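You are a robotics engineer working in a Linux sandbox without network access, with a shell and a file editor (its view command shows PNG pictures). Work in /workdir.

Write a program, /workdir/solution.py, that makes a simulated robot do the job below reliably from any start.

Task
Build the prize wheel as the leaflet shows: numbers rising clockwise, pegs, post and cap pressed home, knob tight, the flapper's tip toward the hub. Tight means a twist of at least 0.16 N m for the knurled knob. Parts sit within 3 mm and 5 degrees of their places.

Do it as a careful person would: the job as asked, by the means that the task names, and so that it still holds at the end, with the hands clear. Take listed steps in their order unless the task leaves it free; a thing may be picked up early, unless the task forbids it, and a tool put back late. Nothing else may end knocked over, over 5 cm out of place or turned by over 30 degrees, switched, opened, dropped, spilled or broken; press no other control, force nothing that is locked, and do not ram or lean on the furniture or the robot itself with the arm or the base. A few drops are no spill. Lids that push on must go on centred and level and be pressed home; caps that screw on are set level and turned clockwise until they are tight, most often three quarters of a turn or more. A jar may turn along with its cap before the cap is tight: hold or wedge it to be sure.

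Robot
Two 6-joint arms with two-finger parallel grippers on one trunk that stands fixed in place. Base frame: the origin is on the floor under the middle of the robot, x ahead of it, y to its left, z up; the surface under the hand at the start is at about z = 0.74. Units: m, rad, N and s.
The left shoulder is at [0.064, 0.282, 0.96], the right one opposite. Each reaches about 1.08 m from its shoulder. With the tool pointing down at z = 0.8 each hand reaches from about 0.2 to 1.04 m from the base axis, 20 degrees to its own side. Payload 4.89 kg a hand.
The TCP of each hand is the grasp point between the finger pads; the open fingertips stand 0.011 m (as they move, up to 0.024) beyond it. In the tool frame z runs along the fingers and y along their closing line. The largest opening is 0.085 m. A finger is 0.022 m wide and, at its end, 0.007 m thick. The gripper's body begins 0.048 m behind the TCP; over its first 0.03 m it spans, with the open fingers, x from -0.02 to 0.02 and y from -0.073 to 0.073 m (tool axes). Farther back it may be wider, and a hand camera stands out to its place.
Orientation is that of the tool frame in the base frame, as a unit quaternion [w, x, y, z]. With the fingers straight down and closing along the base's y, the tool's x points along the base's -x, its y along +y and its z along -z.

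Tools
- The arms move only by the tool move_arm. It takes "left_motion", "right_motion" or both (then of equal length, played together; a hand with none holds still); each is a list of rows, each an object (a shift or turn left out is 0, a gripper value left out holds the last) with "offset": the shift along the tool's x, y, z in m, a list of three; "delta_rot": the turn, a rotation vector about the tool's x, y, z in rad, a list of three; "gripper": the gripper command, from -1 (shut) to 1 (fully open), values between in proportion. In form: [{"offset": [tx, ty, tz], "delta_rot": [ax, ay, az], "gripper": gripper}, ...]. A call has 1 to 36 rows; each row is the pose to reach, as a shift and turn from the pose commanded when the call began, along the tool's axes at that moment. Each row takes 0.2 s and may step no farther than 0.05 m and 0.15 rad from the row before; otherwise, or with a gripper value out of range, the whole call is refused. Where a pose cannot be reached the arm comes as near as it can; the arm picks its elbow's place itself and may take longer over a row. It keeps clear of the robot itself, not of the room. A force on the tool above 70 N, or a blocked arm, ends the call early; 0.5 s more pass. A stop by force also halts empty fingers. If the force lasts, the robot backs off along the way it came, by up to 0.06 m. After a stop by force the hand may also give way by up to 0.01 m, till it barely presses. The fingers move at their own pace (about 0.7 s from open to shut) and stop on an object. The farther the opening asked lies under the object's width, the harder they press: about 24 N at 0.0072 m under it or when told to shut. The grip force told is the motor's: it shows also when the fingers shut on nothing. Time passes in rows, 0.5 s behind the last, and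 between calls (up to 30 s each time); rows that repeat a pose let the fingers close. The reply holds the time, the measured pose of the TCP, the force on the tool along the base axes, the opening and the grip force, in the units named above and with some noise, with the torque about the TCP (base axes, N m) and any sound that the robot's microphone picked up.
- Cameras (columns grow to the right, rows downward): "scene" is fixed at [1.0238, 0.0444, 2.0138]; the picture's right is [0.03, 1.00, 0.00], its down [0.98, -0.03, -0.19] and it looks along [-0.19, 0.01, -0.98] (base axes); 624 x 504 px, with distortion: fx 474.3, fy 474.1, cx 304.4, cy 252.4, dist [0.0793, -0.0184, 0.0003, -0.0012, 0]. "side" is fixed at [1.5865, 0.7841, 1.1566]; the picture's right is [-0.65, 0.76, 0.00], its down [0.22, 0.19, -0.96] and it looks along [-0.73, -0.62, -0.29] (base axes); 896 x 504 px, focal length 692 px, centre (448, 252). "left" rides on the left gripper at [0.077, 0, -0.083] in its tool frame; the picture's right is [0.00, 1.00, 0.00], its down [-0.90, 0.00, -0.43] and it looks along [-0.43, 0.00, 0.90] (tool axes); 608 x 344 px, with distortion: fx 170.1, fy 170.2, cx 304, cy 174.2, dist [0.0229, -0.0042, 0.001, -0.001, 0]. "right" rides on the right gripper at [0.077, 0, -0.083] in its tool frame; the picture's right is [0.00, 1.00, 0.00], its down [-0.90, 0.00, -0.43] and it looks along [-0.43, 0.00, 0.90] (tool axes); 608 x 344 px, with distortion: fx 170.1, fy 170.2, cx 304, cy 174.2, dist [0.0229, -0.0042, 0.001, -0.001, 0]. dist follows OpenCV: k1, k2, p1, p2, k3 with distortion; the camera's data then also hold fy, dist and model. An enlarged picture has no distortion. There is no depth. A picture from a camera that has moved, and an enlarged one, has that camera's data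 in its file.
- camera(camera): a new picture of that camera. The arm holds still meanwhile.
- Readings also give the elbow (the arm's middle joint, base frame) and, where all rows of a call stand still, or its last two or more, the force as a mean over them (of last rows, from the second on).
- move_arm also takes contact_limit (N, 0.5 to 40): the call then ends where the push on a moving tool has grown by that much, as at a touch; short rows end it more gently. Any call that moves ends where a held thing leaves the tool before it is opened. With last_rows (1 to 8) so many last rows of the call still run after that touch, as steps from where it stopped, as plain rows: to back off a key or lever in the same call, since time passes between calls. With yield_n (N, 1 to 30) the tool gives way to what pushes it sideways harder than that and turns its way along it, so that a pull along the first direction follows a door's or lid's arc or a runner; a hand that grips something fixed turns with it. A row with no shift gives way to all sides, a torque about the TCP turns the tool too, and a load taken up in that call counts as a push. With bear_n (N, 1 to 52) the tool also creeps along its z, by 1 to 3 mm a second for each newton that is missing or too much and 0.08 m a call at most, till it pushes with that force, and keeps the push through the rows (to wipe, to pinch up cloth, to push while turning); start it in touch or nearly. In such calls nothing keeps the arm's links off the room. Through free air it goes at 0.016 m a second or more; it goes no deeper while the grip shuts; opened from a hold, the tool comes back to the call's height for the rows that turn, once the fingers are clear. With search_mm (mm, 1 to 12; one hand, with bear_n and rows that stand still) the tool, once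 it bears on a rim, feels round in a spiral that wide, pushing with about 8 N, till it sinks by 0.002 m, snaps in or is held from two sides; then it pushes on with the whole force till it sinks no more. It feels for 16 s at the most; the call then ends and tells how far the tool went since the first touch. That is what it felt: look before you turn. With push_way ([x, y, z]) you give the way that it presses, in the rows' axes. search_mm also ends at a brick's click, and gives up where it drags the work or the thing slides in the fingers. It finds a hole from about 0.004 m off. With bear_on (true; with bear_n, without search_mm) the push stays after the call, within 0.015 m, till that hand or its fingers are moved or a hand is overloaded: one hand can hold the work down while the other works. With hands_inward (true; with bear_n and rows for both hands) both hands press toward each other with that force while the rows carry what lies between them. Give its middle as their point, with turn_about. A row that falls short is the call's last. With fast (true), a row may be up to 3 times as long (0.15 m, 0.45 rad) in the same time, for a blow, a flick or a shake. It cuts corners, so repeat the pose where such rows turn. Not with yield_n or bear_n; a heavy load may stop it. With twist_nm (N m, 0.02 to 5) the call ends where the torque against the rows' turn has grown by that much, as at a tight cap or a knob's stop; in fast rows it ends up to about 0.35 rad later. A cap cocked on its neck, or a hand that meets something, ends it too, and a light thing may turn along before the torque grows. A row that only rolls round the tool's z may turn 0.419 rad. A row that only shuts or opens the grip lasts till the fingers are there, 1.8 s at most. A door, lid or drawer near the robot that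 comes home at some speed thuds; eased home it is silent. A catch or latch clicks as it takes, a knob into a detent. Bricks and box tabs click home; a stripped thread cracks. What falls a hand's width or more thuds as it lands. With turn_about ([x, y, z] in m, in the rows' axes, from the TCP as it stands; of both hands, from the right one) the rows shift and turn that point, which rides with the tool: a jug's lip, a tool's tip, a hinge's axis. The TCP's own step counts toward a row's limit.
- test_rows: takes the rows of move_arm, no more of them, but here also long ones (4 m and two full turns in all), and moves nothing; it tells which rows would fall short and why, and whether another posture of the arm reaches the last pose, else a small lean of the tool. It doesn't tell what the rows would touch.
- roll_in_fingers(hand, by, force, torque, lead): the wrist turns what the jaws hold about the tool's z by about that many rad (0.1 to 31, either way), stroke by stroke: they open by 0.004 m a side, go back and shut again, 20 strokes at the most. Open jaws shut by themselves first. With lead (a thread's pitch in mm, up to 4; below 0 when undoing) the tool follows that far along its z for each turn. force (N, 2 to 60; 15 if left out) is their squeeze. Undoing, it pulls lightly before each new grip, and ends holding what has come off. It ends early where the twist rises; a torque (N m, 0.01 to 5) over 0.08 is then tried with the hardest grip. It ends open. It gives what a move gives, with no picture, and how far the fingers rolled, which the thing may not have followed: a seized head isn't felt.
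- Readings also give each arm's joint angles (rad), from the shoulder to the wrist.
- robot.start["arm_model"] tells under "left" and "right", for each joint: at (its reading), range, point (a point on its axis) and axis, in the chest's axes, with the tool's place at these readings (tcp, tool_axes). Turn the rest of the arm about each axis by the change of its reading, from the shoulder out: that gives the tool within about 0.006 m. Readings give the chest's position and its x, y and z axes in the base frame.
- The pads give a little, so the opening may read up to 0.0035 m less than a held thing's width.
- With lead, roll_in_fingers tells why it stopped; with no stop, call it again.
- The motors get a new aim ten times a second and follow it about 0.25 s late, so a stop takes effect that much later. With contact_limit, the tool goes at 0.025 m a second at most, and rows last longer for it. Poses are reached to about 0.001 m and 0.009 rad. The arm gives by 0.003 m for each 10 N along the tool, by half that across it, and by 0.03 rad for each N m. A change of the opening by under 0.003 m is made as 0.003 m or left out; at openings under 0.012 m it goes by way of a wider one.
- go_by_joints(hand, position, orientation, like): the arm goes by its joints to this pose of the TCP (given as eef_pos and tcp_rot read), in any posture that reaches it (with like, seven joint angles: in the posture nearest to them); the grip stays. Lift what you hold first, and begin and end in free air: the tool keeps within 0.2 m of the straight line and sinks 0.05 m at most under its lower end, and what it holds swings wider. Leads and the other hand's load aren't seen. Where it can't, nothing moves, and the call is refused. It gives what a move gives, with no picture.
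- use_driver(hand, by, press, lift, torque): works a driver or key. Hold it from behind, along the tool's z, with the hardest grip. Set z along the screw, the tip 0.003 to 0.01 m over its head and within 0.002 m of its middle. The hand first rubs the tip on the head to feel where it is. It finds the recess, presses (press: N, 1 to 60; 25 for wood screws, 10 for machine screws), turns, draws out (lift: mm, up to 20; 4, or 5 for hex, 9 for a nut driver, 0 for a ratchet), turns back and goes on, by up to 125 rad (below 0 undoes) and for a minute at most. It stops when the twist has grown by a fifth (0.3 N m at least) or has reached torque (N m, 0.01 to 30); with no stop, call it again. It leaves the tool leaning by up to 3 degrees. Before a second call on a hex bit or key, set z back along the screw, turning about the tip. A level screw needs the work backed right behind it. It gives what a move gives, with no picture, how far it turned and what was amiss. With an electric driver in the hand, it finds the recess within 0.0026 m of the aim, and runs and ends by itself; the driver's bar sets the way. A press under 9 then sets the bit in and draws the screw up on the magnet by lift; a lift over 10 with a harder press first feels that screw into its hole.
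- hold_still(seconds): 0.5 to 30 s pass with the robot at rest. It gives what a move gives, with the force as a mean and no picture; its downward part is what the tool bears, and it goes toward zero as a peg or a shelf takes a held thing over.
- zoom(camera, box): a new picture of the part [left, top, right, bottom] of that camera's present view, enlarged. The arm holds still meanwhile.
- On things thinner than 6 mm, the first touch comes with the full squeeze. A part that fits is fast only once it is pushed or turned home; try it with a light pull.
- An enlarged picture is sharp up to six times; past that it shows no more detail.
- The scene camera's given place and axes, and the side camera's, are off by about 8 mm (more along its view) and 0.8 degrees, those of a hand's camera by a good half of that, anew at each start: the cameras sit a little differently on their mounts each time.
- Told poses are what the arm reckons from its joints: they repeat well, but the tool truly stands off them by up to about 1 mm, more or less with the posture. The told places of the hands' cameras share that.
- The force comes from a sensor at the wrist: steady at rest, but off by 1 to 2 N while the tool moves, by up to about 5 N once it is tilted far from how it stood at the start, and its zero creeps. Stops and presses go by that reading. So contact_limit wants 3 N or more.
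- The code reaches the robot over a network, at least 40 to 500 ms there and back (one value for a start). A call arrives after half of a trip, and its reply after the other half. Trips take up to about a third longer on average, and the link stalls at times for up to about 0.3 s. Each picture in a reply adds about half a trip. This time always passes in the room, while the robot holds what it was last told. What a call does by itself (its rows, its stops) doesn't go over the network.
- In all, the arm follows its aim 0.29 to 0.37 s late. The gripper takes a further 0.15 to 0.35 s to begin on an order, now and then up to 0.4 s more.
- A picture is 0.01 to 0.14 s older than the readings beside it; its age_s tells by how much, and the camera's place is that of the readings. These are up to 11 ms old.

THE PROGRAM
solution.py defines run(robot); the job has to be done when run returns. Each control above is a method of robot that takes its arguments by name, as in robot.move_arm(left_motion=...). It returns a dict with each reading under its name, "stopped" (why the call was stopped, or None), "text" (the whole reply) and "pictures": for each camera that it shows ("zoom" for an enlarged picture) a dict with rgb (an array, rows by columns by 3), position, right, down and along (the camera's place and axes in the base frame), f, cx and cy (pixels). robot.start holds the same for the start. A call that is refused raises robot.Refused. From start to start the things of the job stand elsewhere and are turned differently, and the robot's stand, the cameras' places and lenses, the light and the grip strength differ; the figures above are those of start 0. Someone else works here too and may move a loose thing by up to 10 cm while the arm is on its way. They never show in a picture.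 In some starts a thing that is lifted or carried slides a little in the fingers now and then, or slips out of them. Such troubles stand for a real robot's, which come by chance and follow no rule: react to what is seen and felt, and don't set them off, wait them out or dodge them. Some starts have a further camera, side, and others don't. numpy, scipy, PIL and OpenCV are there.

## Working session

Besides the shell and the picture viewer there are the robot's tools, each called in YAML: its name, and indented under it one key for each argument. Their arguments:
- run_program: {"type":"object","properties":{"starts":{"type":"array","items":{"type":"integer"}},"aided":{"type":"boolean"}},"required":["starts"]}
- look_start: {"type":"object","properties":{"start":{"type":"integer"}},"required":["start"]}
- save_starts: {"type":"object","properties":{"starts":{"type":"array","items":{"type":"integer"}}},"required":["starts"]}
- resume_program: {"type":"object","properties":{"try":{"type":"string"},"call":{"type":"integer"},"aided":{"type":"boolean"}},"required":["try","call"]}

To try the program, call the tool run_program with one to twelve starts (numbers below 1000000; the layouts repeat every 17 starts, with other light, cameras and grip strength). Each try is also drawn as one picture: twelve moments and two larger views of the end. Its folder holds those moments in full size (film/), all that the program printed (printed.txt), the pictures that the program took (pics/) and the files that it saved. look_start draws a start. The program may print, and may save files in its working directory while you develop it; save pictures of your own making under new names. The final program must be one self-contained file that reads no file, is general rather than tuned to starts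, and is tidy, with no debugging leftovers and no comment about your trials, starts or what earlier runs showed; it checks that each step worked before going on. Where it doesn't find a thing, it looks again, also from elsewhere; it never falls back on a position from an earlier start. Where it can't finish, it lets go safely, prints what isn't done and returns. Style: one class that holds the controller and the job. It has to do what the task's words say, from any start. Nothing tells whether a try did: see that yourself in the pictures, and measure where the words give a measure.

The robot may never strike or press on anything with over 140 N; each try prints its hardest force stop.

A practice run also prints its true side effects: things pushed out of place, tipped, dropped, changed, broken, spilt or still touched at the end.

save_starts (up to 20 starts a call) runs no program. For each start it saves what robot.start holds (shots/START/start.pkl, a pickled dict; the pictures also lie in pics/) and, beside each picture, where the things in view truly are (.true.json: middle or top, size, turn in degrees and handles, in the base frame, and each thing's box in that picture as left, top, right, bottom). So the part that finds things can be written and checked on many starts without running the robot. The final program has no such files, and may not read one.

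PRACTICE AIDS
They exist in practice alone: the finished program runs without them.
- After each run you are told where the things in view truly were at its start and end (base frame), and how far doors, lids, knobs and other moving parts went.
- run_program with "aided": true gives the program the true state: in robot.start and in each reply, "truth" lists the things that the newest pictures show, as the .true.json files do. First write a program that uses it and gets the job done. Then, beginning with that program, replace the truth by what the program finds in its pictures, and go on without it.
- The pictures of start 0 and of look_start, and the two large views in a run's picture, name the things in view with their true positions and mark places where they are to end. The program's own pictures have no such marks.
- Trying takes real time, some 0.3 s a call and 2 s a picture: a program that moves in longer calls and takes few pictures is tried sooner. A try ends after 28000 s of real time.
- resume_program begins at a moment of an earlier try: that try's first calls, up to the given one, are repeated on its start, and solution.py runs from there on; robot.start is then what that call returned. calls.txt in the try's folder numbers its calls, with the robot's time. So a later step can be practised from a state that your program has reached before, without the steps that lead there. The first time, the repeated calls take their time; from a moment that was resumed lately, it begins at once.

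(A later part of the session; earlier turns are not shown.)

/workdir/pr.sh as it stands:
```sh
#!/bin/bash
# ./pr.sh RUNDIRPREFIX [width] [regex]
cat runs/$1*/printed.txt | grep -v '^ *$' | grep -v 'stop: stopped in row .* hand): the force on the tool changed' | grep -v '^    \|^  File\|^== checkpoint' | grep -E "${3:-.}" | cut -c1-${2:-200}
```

run_program:
  starts: [17,18,19,20]

```text
start 17: the program ran to its end; ended at 1512 s after 922 calls; force stops 0; side effects: none; picture: runs/019_start17/film.png
truly, at the start (base frame, m): thrust bearing middle [0.986, 0.152, 0.745], turned -78.0 degrees; wooden wheel middle [0.892, -0.356, 0.752], turned -171.0 degrees; red segment middle [0.587, 0.289, 0.746], turned -137.0 degrees; yellow segment middle [0.529, 0.459, 0.746], turned -18.0 degrees; green segment middle [0.694, 0.461, 0.746], turned -76.0 degrees; white segment middle [0.73, 0.288, 0.746], turned 101.0 degrees; blue segment middle [0.933, 0.394, 0.746], turned 153.0 degrees; orange segment middle [0.903, 0.281, 0.746], turned -147.0 degrees; hub cover middle [0.48, -0.439, 0.748], turned 178.0 degrees; red flapper middle [0.706, 0.197, 0.745], turned 40.0 degrees; brass peg middle [0.805, -0.167, 0.745], turned 94.0 degrees; brass peg middle [0.597, -0.317, 0.745], turned -128.0 degrees; brass peg middle [0.566, 0.095, 0.745], turned 177.0 degrees; brass peg middle [0.668, -0.164, 0.745], turned -170.0 degrees; brass peg middle [0.622, -0.095, 0.745], turned -81.0 degrees; brass peg middle [0.606, -0.248, 0.745], turned 66.0 degrees
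truly, at the end (base frame, m): thrust bearing middle [0.741, -0.04, 0.767], turned -123.0 degrees; wooden wheel middle [0.74, -0.04, 0.784], turned 90.0 degrees; red segment middle [0.803, -0.075, 0.79], turned 61.0 degrees; yellow segment middle [0.741, -0.112, 0.79], turned 1.0 degrees; green segment middle [0.678, -0.076, 0.79], turned -60.0 degrees; white segment middle [0.678, -0.005, 0.79], turned -120.0 degrees; blue segment middle [0.74, 0.032, 0.79], turned -179.0 degrees; orange segment middle [0.802, -0.004, 0.79], turned 121.0 degrees; hub cover middle [0.74, -0.04, 0.804], turned -90.0 degrees; red flapper middle [0.706, 0.197, 0.745], turned 40.0 degrees; brass peg middle [0.687, -0.135, 0.792], turned -139.0 degrees; brass peg middle [0.685, 0.054, 0.792], turned 120.0 degrees; brass peg middle [0.794, 0.055, 0.792], turned -50.0 degrees; brass peg middle [0.796, -0.134, 0.792], turned -46.0 degrees; brass peg middle [0.849, -0.039, 0.792], turned -46.0 degrees; brass peg middle [0.631, -0.041, 0.792], turned 94.0 degrees
09 -7.18  7.02  0.  ]
   stop: stopped in row 1 (left hand): the force on the tool changed by as much as was asked; the commanded pose now li
[915 1501s] touched knob True [ 0.24  0.42  4.2  -2.81  0.36 -3.14] [ 0.4 -0.1  1.8] 
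[917 1504s] bore 6 [-0.8  0.6  6. ] 
[917 1504s] pressed knob False [ 0.34  0.22  4.2  -1.58 -1.22 -3.14]
[920 1507s] locate wheel 0.9914 (740.6 -39.4 31.8 h0.7 t0.0) v209
[921 1507s] inspect knob 0.9079 (739.9 -40.1 73.1 h90.2 t1.1) v210 [-0.   -0.18  1.05 -0.85 19.43  0.  ]
Setback: the knob doesn't go home.
Not done: knob, post, flapper, cap.
real 3696 s, 922 calls

start 18: the program ran to its end; ended at 1637 s after 1186 calls; force stops 0; side effects: none; picture: runs/019_start18/film.png
truly, at the start (base frame, m): thrust bearing middle [0.416, -0.331, 0.745], turned -111.0 degrees; wooden wheel middle [0.553, 0.374, 0.752], turned 71.0 degrees; red segment middle [0.54, -0.505, 0.746], turned -9.0 degrees; yellow segment middle [0.701, -0.556, 0.746], turned 90.0 degrees; green segment middle [0.725, -0.283, 0.746], turned 172.0 degrees; white segment middle [0.532, -0.267, 0.746], turned -104.0 degrees; blue segment middle [0.767, -0.437, 0.746], turned -172.0 degrees; orange segment middle [0.385, -0.014, 0.746], turned 103.0 degrees; hub cover middle [0.866, 0.307, 0.748], turned 25.0 degrees; red flapper middle [0.746, -0.157, 0.745], turned -77.0 degrees; brass peg middle [0.805, -0.071, 0.745], turned -124.0 degrees; brass peg middle [0.691, 0.109, 0.745], turned 161.0 degrees; brass peg middle [0.537, 0.127, 0.745], turned -147.0 degrees; brass peg middle [0.635, -0.22, 0.745], turned -87.0 degrees; brass peg middle [0.469, -0.14, 0.745], turned 80.0 degrees; brass peg middle [0.817, -0.291, 0.745], turned 50.0 degrees
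truly, at the end (base frame, m): thrust bearing middle [0.61, -0.011, 0.767], turned -106.0 degrees; wooden wheel middle [0.61, -0.011, 0.784], turned -150.0 degrees; red segment middle [0.547, 0.026, 0.79], turned -119.0 degrees; yellow segment middle [0.61, 0.062, 0.79], turned -180.0 degrees; green segment middle [0.672, 0.025, 0.79], turned 121.0 degrees; white segment middle [0.672, -0.046, 0.79], turned 61.0 degrees; blue segment middle [0.61, -0.083, 0.79], turned 0.0 degrees; orange segment middle [0.547, -0.048, 0.79], turned -59.0 degrees; hub cover middle [0.61, -0.011, 0.804], turned -5.0 degrees; red flapper middle [0.746, -0.157, 0.745], turned -77.0 degrees; brass peg middle [0.501, -0.011, 0.792], turned -128.0 degrees; brass peg middle [0.665, -0.105, 0.792], turned 27.0 degrees; brass peg middle [0.556, -0.105, 0.792], turned 177.0 degrees; brass peg middle [0.719, -0.01, 0.792], turned 13.0 degrees; brass peg middle [0.555, 0.083, 0.792], turned 137.0 degrees; brass peg middle [0.664, 0.084, 0.792], turned 5.0 degrees
1.78 11.22 -0.  ]
   stop: stopped in row 1 (right hand): the force on the tool changed by as much as was asked; the commanded pose now l
[1178 1625s] touched knob True [ 0.59 -0.07  3.91  3.97  0.52  5.18] [-0.4 -0.2  1.5] 
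[1180 1628s] bore 6 [-1.8 -1.1  6.9] 
[1180 1628s] pressed knob False [ 0.49 -0.07  3.91  4.23 -1.46  5.18]
[1184 1632s] locate wheel 1 (609.3 -12.2 31.4 h120.2 t0.0) v218
[1185 1632s] inspect knob 0.9032 (609.5 -11.6 74.1 h-90.0 t0.7) v219 [-1.07 -0.01  2.08 -1.56 12.31 -0.  ]
Setback: the knob doesn't go home.
Not done: knob, post, flapper, cap.
real 3942 s, 1186 calls

start 19: the program ran to its end; ended at 1651 s after 1033 calls; force stops 0; side effects: none; picture: runs/019_start19/film.png
truly, at the start (base frame, m): thrust bearing middle [0.976, 0.154, 0.745], turned -106.0 degrees; wooden wheel middle [0.827, -0.462, 0.752], turned 86.0 degrees; red segment middle [0.794, 0.141, 0.746], turned 80.0 degrees; yellow segment middle [0.762, 0.296, 0.746], turned -156.0 degrees; green segment middle [0.936, 0.294, 0.746], turned -174.0 degrees; white segment middle [0.714, 0.172, 0.746], turned 87.0 degrees; blue segment middle [0.862, 0.425, 0.746], turned 171.0 degrees; orange segment middle [0.591, 0.32, 0.746], turned 54.0 degrees; hub cover middle [0.525, -0.465, 0.748], turned 61.0 degrees; red flapper middle [0.467, 0.148, 0.745], turned 132.0 degrees; brass peg middle [0.691, -0.29, 0.745], turned -151.0 degrees; brass peg middle [0.587, -0.136, 0.745], turned 39.0 degrees; brass peg middle [0.664, -0.222, 0.745], turned -108.0 degrees; brass peg middle [0.676, 0.068, 0.745], turned -167.0 degrees; brass peg middle [0.861, 0.054, 0.745], turned 23.0 degrees; brass peg middle [0.663, -0.056, 0.745], turned 53.0 degrees
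truly, at the end (base frame, m): thrust bearing middle [0.791, -0.14, 0.767], turned -68.0 degrees; wooden wheel middle [0.79, -0.14, 0.784], turned -30.0 degrees; red segment middle [0.853, -0.176, 0.79], turned 60.0 degrees; yellow segment middle [0.791, -0.213, 0.79], turned 0.0 degrees; green segment middle [0.728, -0.176, 0.79], turned -61.0 degrees; white segment middle [0.729, -0.104, 0.79], turned -120.0 degrees; blue segment middle [0.791, -0.068, 0.79], turned 180.0 degrees; orange segment middle [0.852, -0.105, 0.79], turned 120.0 degrees; hub cover middle [0.79, -0.139, 0.804], turned 91.0 degrees; red flapper middle [0.467, 0.148, 0.745], turned 132.0 degrees; brass peg middle [0.735, -0.235, 0.792], turned -83.0 degrees; brass peg middle [0.681, -0.14, 0.792], turned 121.0 degrees; brass peg middle [0.845, -0.046, 0.792], turned -162.0 degrees; brass peg middle [0.844, -0.235, 0.792], turned -81.0 degrees; brass peg middle [0.899, -0.141, 0.792], turned -8.0 degrees; brass peg middle [0.736, -0.046, 0.792], turned 5.0 degrees
4.64  7.21  0.  ]
   stop: stopped in row 1 (right hand): the force on the tool changed by as much as was asked; the commanded pose now l
[1025 1640s] touched knob True [ 0.07  0.17  3.96 -4.24  1.41 -0.07] [ 0.4 -0.2  0.9] 
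[1027 1643s] bore 6 [-1.4 -0.6  6.1] 
[1027 1643s] pressed knob False [-0.03  0.17  3.86 -5.66 -0.   -0.07]
[1031 1647s] locate wheel 1 (790.2 -140.8 31.4 h-60.3 t0.0) v219
[1032 1647s] inspect knob 0.939 (790.2 -140.5 73.1 h90.0 t0.5) v220 [-0.55 -0.07  1.14 -7.4  -5.59 -0.  ]
Setback: the knob doesn't go home.
Not done: knob, post, flapper, cap.
real 4150 s, 1033 calls

start 20: the program ran to its end; ended at 1593 s after 807 calls; force stops 0; side effects: none; picture: runs/019_start20/film.png
truly, at the start (base frame, m): thrust bearing middle [0.604, 0.272, 0.745], turned 124.0 degrees; wooden wheel middle [0.815, -0.356, 0.752], turned 45.0 degrees; red segment middle [0.695, 0.282, 0.746], turned 70.0 degrees; yellow segment middle [0.545, 0.463, 0.746], turned -15.0 degrees; green segment middle [0.889, 0.33, 0.746], turned -174.0 degrees; white segment middle [0.438, 0.269, 0.746], turned 66.0 degrees; blue segment middle [0.767, 0.446, 0.746], turned -41.0 degrees; orange segment middle [0.904, 0.123, 0.746], turned 104.0 degrees; hub cover middle [0.504, -0.427, 0.748], turned 161.0 degrees; red flapper middle [0.67, 0.424, 0.745], turned -178.0 degrees; brass peg middle [0.593, -0.328, 0.745], turned -154.0 degrees; brass peg middle [0.494, -0.079, 0.745], turned 46.0 degrees; brass peg middle [0.492, -0.101, 0.745], turned -161.0 degrees; brass peg middle [0.531, -0.312, 0.745], turned -33.0 degrees; brass peg middle [0.622, 0.164, 0.745], turned -46.0 degrees; brass peg middle [0.528, 0.077, 0.745], turned 81.0 degrees
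truly, at the end (base frame, m): thrust bearing middle [0.69, -0.04, 0.767], turned 105.0 degrees; wooden wheel middle [0.69, -0.04, 0.784], turned 149.0 degrees; red segment middle [0.752, -0.078, 0.79], turned 59.0 degrees; yellow segment middle [0.689, -0.113, 0.79], turned -1.0 degrees; green segment middle [0.627, -0.077, 0.79], turned -60.0 degrees; white segment middle [0.628, -0.004, 0.79], turned -120.0 degrees; blue segment middle [0.691, 0.031, 0.79], turned 179.0 degrees; orange segment middle [0.752, -0.005, 0.79], turned 119.0 degrees; hub cover middle [0.69, -0.039, 0.804], turned -168.0 degrees; red flapper middle [0.67, 0.424, 0.745], turned -178.0 degrees; brass peg middle [0.745, 0.053, 0.792], turned 30.0 degrees; brass peg middle [0.634, -0.134, 0.792], turned 164.0 degrees; brass peg middle [0.636, 0.055, 0.792], turned 179.0 degrees; brass peg middle [0.799, -0.042, 0.792], turned -43.0 degrees; brass peg middle [0.581, -0.039, 0.792], turned -147.0 degrees; brass peg middle [0.743, -0.135, 0.792], turned -13.0 degrees
2   9.22  4.25  0.  ]
   stop: stopped in row 1 (right hand): the force on the tool changed by as much as was asked; the commanded pose now l
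[798 1576s] touched knob True [ 0.37 -0.26  4.11 -1.73  2.24  1.5 ] [-0.1  0.4  1.9] 
[800 1580s] bore 6 [-1.2 -0.5  6.8] 
[800 1580s] pressed knob False [ 0.37 -0.26  4.11 -1.73  2.24  1.5 ]
[804 1584s] locate wheel 0.99 (690.0 -40.2 31.4 h179.4 t0.0) v196
[805 1584s] inspect knob 0.8974 (689.8 -39.6 73.2 h90.2 t1.2) v197 [-0.38  0.14  1.3  20.05  1.55 -0.  ]
Setback: the knob doesn't go home.
Not done: knob, post, flapper, cap.
real 3924 s, 807 calls
```

```bash
cd /workdir; ./pr.sh 019_start17 700 | sed -n '/plan knob/,$p' | head -48;
```

```text
[606 874s] plan knob right  tilt 0 w33 cost 0.0 turn 0 
[608 877s] locate knob 1 (636.2 199.7 0.1 h0.0 t0.0) v146
[610 880s] at grasp [-0.57 -0.09  0.07  6.75 -5.86 -3.97] [ 0.2 -0.6  0. ]
[611 882s] grip 0.0316 0.0326 [ 0.1 -0.2  0.1]
[614 886s] locate wheel 1 (740.8 -40.0 31.3 h0.6 t0.0) v147
[616 888s] load knob 0.9149 (739.6 -39.9 92.3 h15.5 t0.3) v148 [ 0.27  0.09 -0.13 -0.14 -1.5   0.09]
[617 890s] down knob True 9.799 [ 0.3 -0.3  1.6] [ 0.28  0.31  9.8  -3.1  -3.67  1.05]
[620 893s] locate wheel 1 (740.6 -40.0 31.4 h0.6 t0.0) v149
[621 893s] inspect knob 0.9759 (740.4 -40.2 80.9 h90.2 t0.6) v150 [-0.08 -0.66  8.82 11.03  1.08  0.  ]
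[623 896s] locate wheel 1 (740.8 -40.0 31.5 h0.6 t0.0) v151
[624 896s] inspect knob 0.939 (740.6 -40.0 80.9 h90.2 t0.4) v152 [ 0.13 -0.87  8.77  7.05  0.9  -0.  ]
[627 972s] rolled [    0.44    -0.08    -2.36    -4.       2.63 -1277.54] [-0.9  0.1  0.5] {'left_mean force': [0.1, -0.15, 0.37], 'right_mean force': [-0.34, -0.71, -0.25], 'fingers rolled': 17.0, 'strokes': 7} ['chest axes: [[1.0, 0.0, 0.0], [0.0, 1.0, 0.0], [0.0, 0.0, 1.0]]', 'fingers rolled: 17.0', 'strokes: 7']
[629 1045s] rolled [    0.74     0.22    -3.26   -14.36    -0.89 -1279.74] [-0.6 -0.3  0.2] {'left_mean force': [0.13, -0.05, 0.44], 'right_mean force': [-0.4, -1.14, -0.49], 'fingers rolled': 17.0, 'strokes': 7} ['chest axes: [[1.0, 0.0, 0.0], [0.0, 1.0, 0.0], [0.0, 0.0, 1.0]]', 'fingers rolled: 17.0', 'strokes: 7']
   stop: the twist at the wrist rose to the torque asked for
[631 1076s] rolled [   0.24    0.12   -0.36   -5.53    1.47 -541.79] [-0.8 -0.4  0.1] {'left_mean force': [0.15, -0.08, 0.48], 'right_mean force': [-0.56, -1.35, -0.44], 'fingers rolled': 3.648, 'strokes': 4} ['fingers rolled: 3.648', 'strokes: 4', 'stopped: the twist at the wrist rose to the torque asked for']
[634 1079s] locate wheel 1 (740.6 -39.8 31.5 h0.6 t0.0) v153
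[635 1079s] inspect knob 0.859 (740.6 -39.9 73.1 h90.2 t0.2) v154 [ 0.19 -0.85  1.05 -3.83 -0.34 -0.  ]
[637 1082s] touched knob True [-0.06 -0.08  4.    1.04 -3.86  0.74] [ 0.2 -0.1  1.5] 
[639 1085s] bore 6 [-1.  -0.7  6.2] 
[639 1085s] pressed knob False [-0.16 -0.08  3.9   1.04 -3.86  0.74]
[642 1088s] locate wheel 1 (740.8 -39.9 31.4 h0.6 t0.0) v155
[643 1088s] inspect knob 0.878 (740.7 -40.1 73.2 h90.2 t0.5) v156 [-0.02 -0.93  1.13  8.92  2.21 -0.  ]
Setback: the knob doesn't go home.
[645 1092s] work wheel 0.8507 (740.7 -40.1 31.5 h0.6 t0.0)
[657 1103s] locate wheel 1 (740.9 -40.1 31.6 h0.7 t0.0) v157
[658 1103s] inspect knob 0.8659 (740.7 -40.3 73.8 h90.2 t0.3) v158 [-0.18 -0.9   1.73  5.86 -0.69 -0.  ]
   stop: the twist at the wrist rose to the torque asked for
[661 1120s] rolled [   0.74    0.12    0.34    4.51   -3.45 -327.73] [ 0.1 -0.4  0.2] {'left_mean force': [0.28, -0.16, 0.6], 'right_mean force': [-0.13, -0.48, -0.68], 'fingers rolled': 0.122, 'strokes': 2} ['fingers rolled: 0.122', 'strokes: 2', 'stopped: the twist at the wrist rose to the torque asked for']
[664 1123s] locate wheel 1 (740.5 -39.8 31.5 h0.7 t0.0) v159
[665 1123s] inspect knob 0.9538 (740.4 -40.1 73.4 h90.2 t0.1) v160 [-0.01 -0.64  1.34 -2.11 -0.41 -0.  ]
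[667 1126s] touched knob True [-0.06 -0.28  4.2  -6.01  5.99 -1.95] [-0.2  0.4  0.9] 
[669 1129s] bore 6 [-1.2  1.1  5.8] 
[669 1129s] pressed knob False [ 0.34 -0.48  4.2  -6.01  3.99 -1.95]
[672 1132s] locate wheel 1 (740.2 -39.9 31.5 h0.7 t0.0) v161
[673 1132s] inspect knob 0.8767 (740.2 -40.3 73.5 h90.2 t0.3) v162 [-0.15 -0.43  1.44 -1.89 -4.72 -0.  ]
Setback: the knob doesn't go home.
[675 1137s] work wheel 0.8701 (740.8 -40.2 31.6 h0.7 t0.0)
[688 1149s] locate wheel 1 (740.7 -39.8 31.5 h0.6 t0.0) v163
[689 1149s] inspect knob 0.878 (740.2 -39.8 73.0 h90.2 t0.1) v164 [ 0.32 -0.48  0.87  1.03  0.57 -0.  ]
   stop: the twist at the wrist rose to the torque asked for
[692 1166s] rolled [   0.24   -0.18    0.24    4.73    4.21 -154.94] [ 0.3  0.6 -0.1] {'left_mean force': [0.32, -0.13, 0.47], 'right_mean force': [-0.15, -0.57, -0.43], 'fingers rolled': 0.0, 'strokes': 2} ['fingers rolled: 0.0', 'strokes: 2', 'stopped: the twist at the wrist rose to the torque asked for']
[695 1170s] locate wheel 1 (740.5 -40.0 31.4 h0.6 t0.0) v165
[696 1170s] inspect knob 0.9067 (740.4 -40.0 73.1 h90.2 t0.6) v166 [ 0.13 -0.62  1.03 -1.35  9.63 -0.  ]
[698 1173s] touched knob True [-0.46 -0.08  4.2  -0.73 -5.61  1.24] [-0.4 -0.7  0.8] 
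[700 1176s] bore 6 [-1.9 -1.3  6. ] 
[700 1176s] pressed knob False [-0.46 -0.08  4.1  -2.31 -6.83  1.24]
[704 1180s] locate wheel 0.9894 (740.8 -40.2 31.4 h0.6 t0.0) v167
[705 1180s] inspect knob 0.878 (740.5 -40.1 73.4 h90.2 t0.4) v168 [ 0.03 -0.78  1.25  1.42  6.89  0.  ]
```

```bash
cd /workdir; for s in 17 18 19 20; do echo "--- $s"; ./pr.sh 019_start$s 130 | sed '/plan knob/,$d' | grep -E 'Setback|DROP|searched|seek|stop|turned|pressed|DRAG|rough|down .* (False|True ([4-9]|1[0-9])\.)'; done
```

```text
--- 17
[172 279s] DROP segment 6 (902.9 281.7 49.4 h123.1 t0.2)
Setback: the segment 6 slipped out of the fingers.
[282 463s] down peg 6 True 8.453 [ 0.5  1.1 -0.4] [ 0.26  0.8   8.4   1.29 -3.73 -2.64]
[288 470s] down peg 6 True 4.142 [-0.5 -0.4  1.2] [ 0.25  0.02  4.18 -0.24  4.89  2.62]
[310 515s] turned [-0.1  0.1  0. ] [-0.01, 0.04, 0.03]
[320 531s] DROP peg 1 (667.8 398.0 80.1 h-19.4 t72.6)
Setback: the peg 1 slipped out of the fingers.
[385 628s] pressed peg 1 True [ 0.62 -0.23 -3.96 -8.79 -4.76 -2.88]
[397 641s] pressed peg 2 False [  1.17  -0.54  -0.16  -0.54 -10.76  -6.85]
[399 644s] pressed peg 2 True [  0.67  -0.44  -4.16  -1.37 -12.57  -4.2 ]
[413 664s] pressed peg 3 False [ 0.3   0.11  0.47 -6.15 -6.49  5.46]
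[415 668s] pressed peg 3 True [ 0.9   0.71 -4.13 -3.59 -7.69  5.46]
[432 686s] pressed peg 4 False [ 1.04  1.15 -0.1   0.86  2.7   1.13]
[434 689s] pressed peg 4 True [ 1.74  1.15 -4.2   3.61 -2.63  1.13]
[447 703s] pressed peg 5 False [ 0.93  0.62  0.53  5.11 -2.42 -2.94]
[449 706s] pressed peg 5 False [ 1.33  0.52  0.23  3.91 -4.97 -2.94]
[451 709s] pressed peg 5 False [ 2.03  0.42 -0.17  5.26 -8.74 -4.82]
[453 712s] pressed peg 5 False [  2.63   0.22  -0.27   6.6  -12.5   -2.94]
Setback: the peg 5 doesn't go home.
[480 739s] pressed peg 5 False [ 1.7  -0.2  -3.6   3.75  1.38  0.45]
[482 742s] pressed peg 5 True [ 2.1  -0.3  -3.9   2.57 -1.19  0.45]
[495 756s] pressed peg 6 False [ 0.52  0.33  0.46 -2.38 -5.13  2.2 ]
[497 759s] pressed peg 6 False [ 0.32  0.63  0.16 -4.26 -5.82  0.32]
[499 762s] pressed peg 6 False [ 0.22  0.53 -0.14 -6.14 -6.51  0.32]
[501 765s] pressed peg 6 False [  0.02   0.23  -0.44  -4.76 -10.26   0.32]
Setback: the peg 6 doesn't go home.
[528 793s] pressed peg 6 False [ 0.61 -1.12 -3.62 -4.41 -0.73 -2.3 ]
[530 796s] pressed peg 6 True [ 0.71 -2.02 -4.02 -6.19 -6.46 -2.3 ]
[550 813s] turned [-0.7 -0.3 -0.6] [-0.02, -0.02, 0.04]
[569 835s] DROP cover (675.1 -293.5 90.2 h7.2 t0.5)
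Setback: the cover slipped out of the fingers.
--- 18
[44 63s] seek ['peg 6'] left
[54 63s] seek ['peg 6'] right
[64 63s] seek ['peg 6'] [ 0.61 -0.21  0.74]
Setback: the wheel isn't where it was.
[106 125s] seek ['peg 6'] left
[116 125s] seek ['peg 6'] right
[126 125s] seek ['peg 6'] [ 0.61 -0.21  0.74]
[137 145s] seek ['peg 6'] [ 0.81 -0.01  0.74]
[174 202s] DROP segment 1 (608.2 -355.1 61.4 h-97.7 t0.0)
Setback: the segment 1 slipped out of the fingers.
[188 208s] seek ['peg 6'] left
[198 208s] seek ['peg 6'] right
[208 208s] seek ['peg 6'] [ 0.61 -0.21  0.74]
[304 358s] DROP segment 6 (492.8 -19.7 108.8 h17.1 t0.4)
Setback: the segment 6 slipped out of the fingers.
[318 364s] seek ['peg 6'] left
[497 687s] pressed peg 1 False [ 1.3   1.    0.14  3.57 -2.68  0.28]
[499 690s] pressed peg 1 False [ 1.3   1.4  -0.26  3.58 -2.69  1.17]
[501 693s] pressed peg 1 False [ 1.    1.5  -0.86  8.05 -7.16  2.96]
[503 696s] pressed peg 1 True [ 1.    2.6  -5.46  8.94 -8.95  0.28]
[516 710s] pressed peg 2 False [ 1.53  0.89 -0.23 -0.01 -4.47 -3.64]
[518 713s] pressed peg 2 True [ 1.73  1.19 -4.33  0.88 -6.26 -0.96]
[531 728s] pressed peg 3 False [1.53 0.78 0.41 1.9  0.63 3.92]
[533 731s] pressed peg 3 True [ 1.23  0.78 -4.09  3.17 -3.16  2.02]
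[545 744s] pressed peg 4 False [ 0.81  0.52  0.43  0.63 -8.23 -4.27]
[547 747s] pressed peg 4 True [  2.01   0.42  -4.07  -0.   -12.65  -4.27]
[560 761s] pressed peg 5 False [ 0.39  0.12 -1.35  1.77 -8.06  0.26]
[562 764s] pressed peg 5 True [  0.99   0.32  -4.25   2.65 -14.32   0.26]
[575 778s] pressed peg 6 False [ 0.56  0.29 -0.34  5.07 -2.52 -0.16]
[577 781s] pressed peg 6 True [ 0.96 -0.01 -4.24  5.7  -4.42 -0.16]
[598 805s] turned [-0.4  0.4 -2.2] [0.03, -0.06, 0.03]
[616 827s] turned [ 1.3  2.7 -0.2] [0.08, -0.02, 0.06]
   stop: stopped in row 6 (left hand): it sank and bears again, or is held from two sides; the commanded pose is now th
[646 868s] searched cover 0.684 [-0.2 -0.1  1.8] [0.35 1.82 0.68 0.91 0.87 1.78]
--- 19
Setback: the fingers missed the peg 2.
Setback: the peg 5 has slid too far in the fingers.
[254 421s] DROP peg 3 (666.7 -479.8 143.3 h-75.4 t76.7)
Setback: the peg 3 slipped out of the fingers.
[389 658s] turned [-0.4 -0.4  0.6] [0.01, -0.06, 0.01]
[404 684s] down peg 5 True 4.002 [0.3 0.1 1.9] [ -0.09   0.09   3.82 -13.85   4.45   1.86]
[416 704s] pressed peg 1 False [ 1.51  0.1   0.09  1.72 -7.81 -0.06]
[418 707s] pressed peg 1 True [ 2.01  0.1  -4.01  1.72 -7.81 -0.06]
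[431 721s] pressed peg 2 False [ 1.28  0.56  0.16 -1.51 -2.39  0.95]
[433 724s] pressed peg 2 False [ 1.18  0.66 -0.14 -0.64 -6.29  0.95]
[435 726s] pressed peg 2 False [ 1.48  0.36 -0.64 -2.15 -8.68  0.95]
[437 730s] pressed peg 2 False [  1.48  -0.04  -0.94  -1.28 -12.58   0.95]
Setback: the peg 2 doesn't go home.
[465 758s] pressed peg 2 False [ 1.04  0.34 -0.42  0.19 -1.99  1.44]
[467 761s] pressed peg 2 False [ 1.04  0.34 -0.82  0.38 -3.98 -0.74]
[469 764s] pressed peg 2 False [ 1.14  0.04 -1.12  0.38 -3.98  1.44]
[471 767s] pressed peg 2 False [ 0.94 -0.26 -1.42  0.94 -9.95 -0.74]
Setback: the peg 2 doesn't go home.
[498 794s] pressed peg 2 False [-0.07  0.03 -4.45 -3.44 -2.86  3.98]
[500 797s] pressed peg 2 True [ 0.13 -0.17 -4.95 -3.44 -2.86  3.98]
[513 811s] pressed peg 3 False [ 0.79  0.55 -0.09  4.82 -2.96  3.15]
[515 814s] pressed peg 3 False [ 1.69  0.25 -0.29  5.75 -6.85  3.15]
[517 817s] pressed peg 3 False [  1.59   0.05  -0.59   4.74 -11.21   3.15]
[519 820s] pressed peg 3 False [  1.49  -0.05  -0.99   6.13 -17.05   1.2 ]
Setback: the peg 3 doesn't go home.
[546 847s] pressed peg 3 False [ 1.28  0.32 -0.08 -1.76 -2.22  0.96]
[548 850s] pressed peg 3 False [ 1.58  0.22 -0.28 -1.53 -4.2   0.96]
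[550 853s] pressed peg 3 False [ 1.78  0.12 -0.58 -1.08 -8.18  0.96]
[552 856s] pressed peg 3 False [  2.58  -0.18  -0.78  -2.84 -10.39   2.95]
Setback: the peg 3 doesn't go home.
[579 885s] pressed peg 3 False [ 1.87  0.61  0.04  0.   -8.25  4.4 ]
[581 888s] pressed peg 3 False [ 2.27  0.51 -0.26  0.   -8.25  4.4 ]
[583 891s] pressed peg 3 False [  2.57   0.31  -0.56   0.98 -12.13   4.4 ]
[585 894s] pressed peg 3 False [  3.47   0.41  -0.66   1.95 -16.01   6.34]
Setback: the peg 3 doesn't go home.
[613 924s] pressed peg 3 False [ 1.5   0.51 -0.36  4.21 -1.52  3.03]
[615 926s] pressed peg 3 True [ 2.    0.11 -4.36  4.44 -3.5   3.03]
[628 941s] pressed peg 4 False [ 1.14  1.07 -0.17  3.85 -7.29 -2.97]
[630 944s] pressed peg 4 True [  1.04   1.47  -4.17   4.8  -11.17  -2.97]
[643 957s] pressed peg 5 False [ 0.78  0.39 -0.14  3.83 -7.3   1.05]
[645 960s] pressed peg 5 True [  1.68  -0.31  -4.34   4.78 -11.19   3.46]
[658 974s] pressed peg 6 False [ 1.08  0.23  0.16  1.84 -7.79  5.99]
[660 977s] pressed peg 6 True [  1.18   0.53  -3.94   2.76 -11.68   5.99]
[681 1000s] turned [-0.2 -0.1 -0.2] [0.03, -0.12, -0.01]
[698 1018s] turned [ 0.1  2.8 -0.2] [0.07, -0.01, -0.04]
--- 20
[197 370s] down peg 2 True 5.44 [ 0.6 -2.6  0.4] [  0.6   -0.71   5.16 -11.72  -3.56  -2.38]
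[235 445s] plan peg 4 right DRAG [-0.02  0.03] cost 5.3
Setback: the peg 4 isn't where it was.
[310 592s] down peg 6 True 4.528 [-0.9 -0.8  0.9] [-0.59 -0.9   4.59  2.44 -1.34  1.43]
[323 614s] pressed peg 1 False [ 1.14  0.23 -0.27  0.52 -1.93  0.8 ]
[325 618s] pressed peg 1 True [ 0.94 -0.27 -4.77  3.49 -5.27  0.8 ]
[338 635s] pressed peg 2 False [ 0.89  0.26  0.16  0.76 -1.85  5.63]
[340 639s] pressed peg 2 True [ 1.89  0.66 -4.34  3.04 -7.4   5.63]
[353 657s] pressed peg 3 False [ 0.86  0.67 -0.6   2.53 -9.67 -1.66]
[355 660s] pressed peg 3 True [  1.56   1.17  -4.1    4.97 -11.1   -1.66]
[368 678s] pressed peg 4 True [ 0.85  0.5  -4.04  5.65 -8.49 -0.38]
[380 694s] pressed peg 5 False [ 0.88  0.39  0.23 -1.94 -0.5   3.71]
[382 697s] pressed peg 5 False [ 0.68  0.39 -0.17  1.5  -5.81  3.71]
[384 701s] pressed peg 5 False [ 0.68  0.29 -0.27  1.5  -5.81  3.71]
[386 704s] pressed peg 5 False [ 0.68  0.29 -0.47  2.   -7.74  3.71]
Setback: the peg 5 doesn't go home.
[414 742s] pressed peg 5 False [ 0.23 -0.4   0.31 -0.03 -5.65  2.53]
[416 745s] pressed peg 5 False [-0.27 -0.1  -0.09 -0.03 -5.65  2.53]
[418 749s] pressed peg 5 True [-0.77  0.1  -4.59  1.37 -9.91  1.11]
[431 767s] pressed peg 6 False [ 1.38  0.88 -0.02 -0.06 -8.49 -2.35]
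[433 770s] pressed peg 6 True [ 0.98  0.58 -4.32 -1.49 -9.89 -2.35]
[453 797s] turned [ 0.8 -0.6 -0.7] [0.09, -0.01, -0.01]
[475 831s] down cover True 14.62 [ 0.1  0.4 -0.3] [ 0.35 -0.6  14.62 -2.74 -3.89 -0.61]
```

```bash
cd /workdir; ls; wc -l src/*.py; cat src/b_kit.py
```

```text
build.py
corr0.pkl
ed.py
mont.py
offl.py
old
pics
pr.sh
rel.pkl
runs
shots
solution.py
src
start0
survey
t_find.py
t_load.py
t_plan.py
t_truth.py
t_wheel.py
truth.pkl
view
  218 src/a_head.py
  184 src/b_kit.py
  139 src/c_link.py
  112 src/d_arm.py
  123 src/e_fit.py
  140 src/f_find.py
  169 src/g_plan.py
  297 src/h_eye.py
  303 src/i_job.py
   84 src/z_dev.py
 1769 total
# ---------------------------------------------------------------- the robot

MIRROR = dict(left=np.array([1, -1, 1]), right=np.ones(3))  # the left arm is the right one's mirror image
SHOULDER = np.array([0.06, -0.42, 0.96])
UPPER_ARM, FOREARM, WRIST_ASIDE, WRIST_LINK, HAND_LENGTH = 0.425, 0.392, 0.134, 0.1, 0.242
JOINT_LIMITS = np.array([(-1.6, 1.6), (-0.7, 1.85), (0.22, 2.6), (-1.25, 1.25), (0.4, 2.74), (-3.0, 3.0)]).T
DOWN = pose(axes=np.diag([-1.0, 1.0, -1.0]))
PARKED = {hand: shift(*MIRROR[hand] * (0.42, -0.45, 1.12)) @ DOWN for hand in HANDS}
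# Spheres along upper arm, elbow, forearm and wrist: shares of the two long limbs, the offset to the
# inner side, the share of the wrist's link, and the radius with a margin.
ARM_SPHERES = np.array([*[(k, 0, 0.138, 0, 0.058) for k in np.linspace(0.3, 0.9, 8)],
                        *[(1, 0, k, 0, 0.066) for k in (0.03, 0.09, 0.145)],
                        *[(1, k, 0.007, 0, 0.05) for k in np.linspace(0.1, 0.9, 9)], (1, 1, 0, 0, 0.072),
                        *[(1, 1, k, 0, 0.055) for k in (-0.025, 0.05, 0.09)],
                        *[(1, 1, 0.134, k, 0.055) for k in (-0.25, 0.1, 0.5, 1.1)]])
HOVER, CLOSE, WAY_ROOM = 50 * MM, 14 * MM, 20 * MM
TURN_COST, STAGE_COST, DRAG_COST, GRAZE_COST = 1.0, 2.5, 5.0, 6.0
ROW_SHIFT, ROW_TURN = 40 * MM, 0.12
GIVE = np.array([0.15, 0.15, 0.3]) * MM  # of the arm, for each newton
OPEN, PAD_HALF = 85.2 * MM, 11 * MM
GROUND = placed(block((-2000, 2000), (-2000, 2000), (-99, 0), 999).solids, shift(z=TABLE))
HAND = block((-22, 22), (-75, 75), (-85, 25)).solids + block((-60, 100), (-50, 50), (-300, -80)).solids


def fingertip(width):
    """How far the fingers reach beyond the TCP at this opening."""
    return (np.sqrt(57.15 ** 2 - (width / MM / 2 - 6.3) ** 2) - 33.3) * MM


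def hand_spheres(width):
    """Spheres (x, y, z, radius) that fill the hand; all but the fingers' hold a margin."""
    y, tip = width / MM / 2, fingertip(width) / MM
    side = [(x, y + 3.3, tip - 3.3 - back, 3.3) for x in (-7.7, -2.6, 2.6, 7.7) for back in (0, 5, 10, 16, 23, 30)]
    side += [(x, y + 8.3, tip - back, 5) for x in (-2.5, 2.5) for back in (11, 18, 26, 34)]
    side += [(x, y + out, tip - back, 12) for x in (-6, 6) for out, back in ((9, 47), (23, 54))]
    side += [(0, y / 2 + 16, tip - 65, 24), (0, y / 2 + 30, tip - 72, 24), (0, 50, -80, 28), (0, 14, -70, 25),
             (-38, 14, -102, 27), (83, 14, -101, 26)]
    middle = [(55, 0, -112, 24), (0, 0, -112, 48), *[(0, 0, -back, 50) for back in (150, 190, 230, 270)]]
    return np.vstack([side, np.array(side) * (1, -1, 1, 1), middle]) * MM


def fingers(width):
    """Solids around the fingers, which hide things from the hand's camera."""
    y, tip = width / MM / 2, fingertip(width) / MM
    parts = ((12, [(y - 0.8, tip + 1), (y + 8, tip + 1), (y + 15, tip - 6), (y + 15, tip - 40), (y - 0.8, tip - 40)]),
             (21, [(y - 3, tip - 36), (y + 30, tip - 40), (76, -70), (0, -70), (0, -47)]))
    return [solid(np.array([(x, side * y, z) for x in (-half, half) for y, z in outline]) * MM)
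            for side in (-1, 1) for half, outline in parts]


# ---------------------------------------------------------------- the kit (measures in mm)

SOCKET, PEG_CIRCLE, SEGMENT_CIRCLE, POST_IN_RACK = 142, 109.4, 73, 112
HOLES = polar(PEG_CIRCLE, np.arange(6) * 60 * DEG)

BASE = joined(lathe([(94, 0), (95, 1), (95, 10), (94.4, 11.4), (93, 12)]),
              block((80, 130), (-17.4, 17.4), (0, 12.3), crisp=False),
              lathe([(18, 0), (18, 21), (17, 22)], (SOCKET, 0)), ring(4.3, 22, (SOCKET, 0)),
              shape(solids=lathe([(92, 12), (30, 22)]).solids),
              lathe([(5, 22), (5, 72)]), lathe([(4.2, 72), (4.2, 82.5), (3, 84)]))
BEARING = joined(lathe([(23.4, 0), (24, 0.6), (24, 9.2), (23.2, 10)]), ring(6.7, 10))
WHEEL = joined(lathe([(118, 0), (118, 12)], crisp=(1,)), lathe([(19, 12), (19, 23.2), (18.2, 24)]),
               ring(5.8, 24))
MOUTHS = joined(*[ring(3.1, 12, at) for at in HOLES])
RIBS = shape([moved(block((42, 98), (-1.4, 1.4), (12, 14.5), 3.0, False), spin).edges for spin in spins(6)])
SEGMENT = prism(np.vstack([polar(98.5, np.linspace(-28.8, 28.8, 13) * DEG), [(45.8, 24), (45.8, -24)]])
                - (SEGMENT_CIRCLE, 0), 0, 11.4)
PEG = joined(lathe([(1.8, 0), (3, 1.5), (3, 10)]), lathe([(5, 10), (5, 34.3), (3.7, 36)]))
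COVER = joined(lathe([(55, 0), (55, 4.2), (54.4, 4.8)]), ring(47, 4.8), ring(50, 4.8),
               lathe([(19.8, 4.8), (19.8, 15.2), (19, 16)]), ring(5.8, 16))
KNOB = lathe([(15.3, 0), (16.3, 1), (16.3, 11.5), (14.4, 14.7), (7.2, 17)])
POST = joined(lathe([(2.8, -12), (4, -10.5), (4, 0)]), lathe([(8, 0), (8, 35)], crisp=(1,)),
              lathe([(3.5, 35), (3.5, 51), (2.2, 53)]))
FLAPPER = joined(lathe([(9.8, 0), (10.5, 0.8), (10.5, 9.3), (9.8, 10)]), ring(3.9, 10),
                 prism([(5, -8.3), (39.6, -1), (39.6, 1), (5, 8.3)], 0, 10, 1.3, False))
CAP = lathe([(8.6, 0), (9, 0.5), (9, 12), (6.5, 14.4), (3, 15.8)])
RACK = block((-133, 133), (-15, 15), (0, 15))
LEAN = turn(y=60 * DEG)
LEAFLET = joined(block((-297, 0), (-210, 210), (-2, 0), 5.0), shape(solids=placed([solid(np.array(
    [(x, y, z) for x, z in ((-3, 0), (-151, 255), (-240, 0)) for y in (-205, 205)]) * MM)], inverse(LEAN))))

# Brightness, red over green and green over blue, as log ratios to the bare table: middle and spread.
COLOURS = dict(
    red=((-0.95, 1.35, 0.1), (0.7, 0.65, 0.45)), yellow=((-0.42, 0.14, 1.65), (0.35, 0.15, 0.65)),
    green=((-0.86, -1.45, 0.4), (0.45, 0.65, 0.3)), white=((0.33, -0.05, -0.1), (0.2, 0.07, 0.08)),
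    blue=((-0.7, -1.15, -0.77), (0.45, 0.55, 0.35)), orange=((-0.6, 0.6, 1.25), (0.45, 0.2, 0.7)),
    wood=((-0.3, 0.165, 0.45), (0.6, 0.1, 0.3)), brass=((-0.7, 0.16, 1.05), (1.2, 0.2, 0.72)),
    steel=((-0.45, -0.13, -0.19), (1.1, 0.11, 0.12)), black=((-1.35, -0.07, -0.15), (0.8, 0.28, 0.38)),
    enamel=((-1.05, -0.58, 0.0), (0.75, 0.48, 0.22)), teak=((-0.7, 0.22, 0.13), (0.9, 0.14, 0.22)),
    rubber=((-1.4, -0.19, -0.29), (0.85, 0.22, 0.24)))


def grasps(width, low, angles=(0,), tilts=(0, 12, 24, 35, 45), at=(0, 0), askew=0):
    """Tool poses over a resting part. The closing line is level, at one of the angles to the part's
    y; the tool leans about it by a tilt, either way, and the pads end low above the part's foot.
    Fingers that come askew need a wider span and turn the part square as they close."""
    tip, out = fingertip(width * MM), []
    for angle, tilt in grid(angles, np.union1d(tilts, np.negative(tilts))) * DEG:
        tool = turn(z=angle) @ DOWN @ turn(y=tilt)
        touch = carry(tool, np.array([-8 * MM * np.clip(tilt / (15 * DEG), -1, 1), 0, tip - 3 * MM]))
        lowest = carry(tool, np.array([(side * PAD_HALF, 0, tip) for side in (-1, 1)]))[:, 2].min()
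        there, tool = shift(*np.array(at) * MM), shift(*-touch[:2], low * MM - lowest) @ tool
        out.append(Record(tool=there @ turn(z=askew * DEG) @ tool, square=there @ tool, width=width * MM, tilt=tilt,
                          span=width * MM + 2 * PAD_HALF * abs(askew) * DEG, rough=False))
    return out


def kind(body, colour, turns=1, holds=(), rough=(), rest=np.eye(4)):
    """A sort of thing. It rests on the table in the pose rest, and turns headings tell it apart.
    The rough grasps only serve to get it out of a tight place."""
    corners = np.vstack([s.corners for s in body.solids])
    holds = [Record(**{**vars(hold), "tool": inverse(rest) @ hold.tool, "square": inverse(rest) @ hold.square, "rough": k > 0})
             for k, some in enumerate((holds, rough)) for hold in some]
    return Record(body=body, colour=colour, turns=turns, holds=holds, rest=rest, corners=corners,
                  radius=norm(carry(rest, corners)[:, :2]).max())


PEG_HOLDS = grasps(10, 0.8, (0, 180), (0, 15, 25, 35, 45), (9, 0)) + grasps(10, 0.8, (0, 180), (0, 20), (-2, 0)) \
    + [hold for y in (-7, 0, 7) for hold in grasps(36, 1, (90, 270), (0,), (-2, y))] \
    + grasps(36, 0.8, (90, 270), (20, 40), (-2, 0))
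PEG_ROUGH = [hold for x in (-3, 4, 11) for askew in (-32, -16, 16, 32)
             for hold in grasps(10, 0.8, (0, 180), (0, 15, 30, 45), (x, 0), askew)] \
    + [hold for x in (-12, 18) for askew in (-20, 0, 20) for hold in grasps(10, 0.8, (0, 180), (0,), (x, 0), askew)]
SEGMENTS = [f"segment {k + 1}" for k in range(6)]
PEGS = [f"peg {k + 1}" for k in range(6)]
KINDS = dict(
    base=kind(BASE, "enamel", 24),
    wheel=kind(WHEEL, "wood", 1, grasps(38, 14)),
    rack=kind(RACK, "teak", 72),
    leaflet=kind(LEAFLET, None, 120, rest=LEAN),
    cover=kind(COVER, "black", 1, grasps(39.6, 6.8)),
    **{name: kind(SEGMENT, colour, 36, grasps(52.7, 5.5, (90, 270), at=(-0.9, 0)))
       for name, colour in zip(SEGMENTS, ("red", "yellow", "green", "white", "blue", "orange"))},
    post=kind(POST, "steel", 1, grasps(16, 12, tilts=(0, 12, 24))),
    bearing=kind(BEARING, "steel", 1, grasps(48, 1.8)),
    knob=kind(KNOB, "brass", 1, grasps(32.6, 3.5)),
    flapper=kind(FLAPPER, "red", 24, grasps(21, 1.8, (0, 180))),
    cap=kind(CAP, "rubber", 1, grasps(18, 2.5)),
    **dict.fromkeys(PEGS, kind(PEG, "brass", 24, PEG_HOLDS, PEG_ROUGH,
                               shift(z=5 * MM) @ turn(y=90 * DEG) @ shift(z=-20 * MM))))

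# Where each part belongs: on which thing, and the poses in its frame that would do.
ROUND = spins(24)
SEATS = dict(
    bearing=("base", shift(z=22 * MM) @ ROUND),
    wheel=("base", shift(z=32 * MM) @ ROUND),
    cover=("base", shift(z=56 * MM) @ ROUND),
    knob=("base", shift(z=72 * MM) @ ROUND),
    post=("base", shift(SOCKET * MM, 0, 21.5 * MM) @ ROUND),
    flapper=("post", np.array([shift(z=35 * MM) @ turn(z=np.pi)])),
    cap=("post", shift(z=45 * MM) @ ROUND),
    **dict.fromkeys(SEGMENTS, ("wheel", turn(z=30 * DEG) @ spins(6) @ shift(SEGMENT_CIRCLE * MM, 0, 12 * MM))),
    **dict.fromkeys(PEGS, ("wheel", np.vstack([shift(*at * MM, 2 * MM) @ ROUND for at in HOLES]))))
# How far above its seat each part first meets a rim, how near it comes under a light touch, and
# how near it is under a firm push once it is home, if it has to be pressed or screwed there.
FITTINGS = {name: Record(entry=entry * MM, within=within * MM, home=home and home * MM) for names, entry, within, home in (
    (["bearing"], 62, 4, None), (["wheel"], 52, 4, None), (SEGMENTS, 4, 2.2, None), (PEGS, 10, 6.3, -3),
    (["cover"], 28, 4, None), (["knob"], 12, 10.8, 2.5), (["post"], 12, 6, 0.3), (["flapper"], 18, 5, None),
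    (["cap"], 8, 5, 0.5)) for name in names}
THREAD_LEAD, TIGHT = 1.25, 0.24
# Grasps for turning the things that are fitted, each with the alike poses that it may be taken in.
HANDLES = {name: Record(width=holds[0].width, tools=np.vstack([poses @ hold.tool for hold in holds])) for name, poses, holds in (
    ("hub", ROUND, grasps(38, 18, tilts=(0,))), ("peg", spins(6), grasps(10, 26, (0, 180), (0,), (PEG_CIRCLE, 0))),
    ("knob", ROUND, grasps(32.6, 5.5, tilts=(0,))), ("flapper", spins(2), grasps(21, 1.8, tilts=(0, 12))))}
# How a part may have moved between the pads, in the tool's axes: how unlikely that is, the twists
# to try, and the likely rest of the twist.
SLIPS = [(doubt, twists, np.c_[[x * MM, 0.5 * MM, z * MM, 0.003, swing, 0.02]]) for doubt, twists, x, z, swing in (
    (0.0, np.outer(span(2.1 * MM, 0.7 * MM), (0.78, 0, 0.62, 0, 0, 0)), 0.5, 0.2, 0.003),
    (0.03, grid(span(10 * MM, 0.7 * MM), *[[0]] * 5), 2, 0.2, 0.003),
    (0.06, grid([0], [0], span(10 * MM, 0.7 * MM), [0], [0], [0]), 0.2, 2, 0.003),
    (0.18, grid(span(10 * MM, 1 * MM), [0], span(9 * MM, 1.5 * MM), [0], span(0.24, 0.06), [0]), 2, 2, 0.05))]
STEPS = [["bearing"], ["wheel"], *[[name] for name in SEGMENTS], PEGS, ["cover"], ["knob"], ["post"], ["flapper"], ["cap"]]
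MOST_SETBACKS, MOST_MOVES = 10, 40  # for one part
SKIRT = lathe([(118, -32), (118, 0)]).solids + lathe([(103, 12), (103, 16)]).solids
BUILT = lathe([(121, 0), (121, 46)]).solids + lathe([(116, 46), (116, 72)]).solids

# ---------------------------------------------------------------- pictures

COLOUR_PLANES = np.array([[0.25, 0.25, 0.25], [0.9, -0.9, 0], [0.5, 0.5, -1.0]], np.float32)
TONE_PLANES = np.array([[1 / 3, 1 / 3, 1 / 3], [1, -1, 0], [0, 1, -1]], np.float32)
DARK, GAMMA, EDGE_FLOOR, PIXEL_SHIFT = 14, 1.5, 0.012, -0.5
CELL, CHART_CORNER, CHART_SIZE, CHART_LEVEL = 2 * MM, np.array([0.1, -0.85]), (600, 850), TABLE + 9 * MM
```

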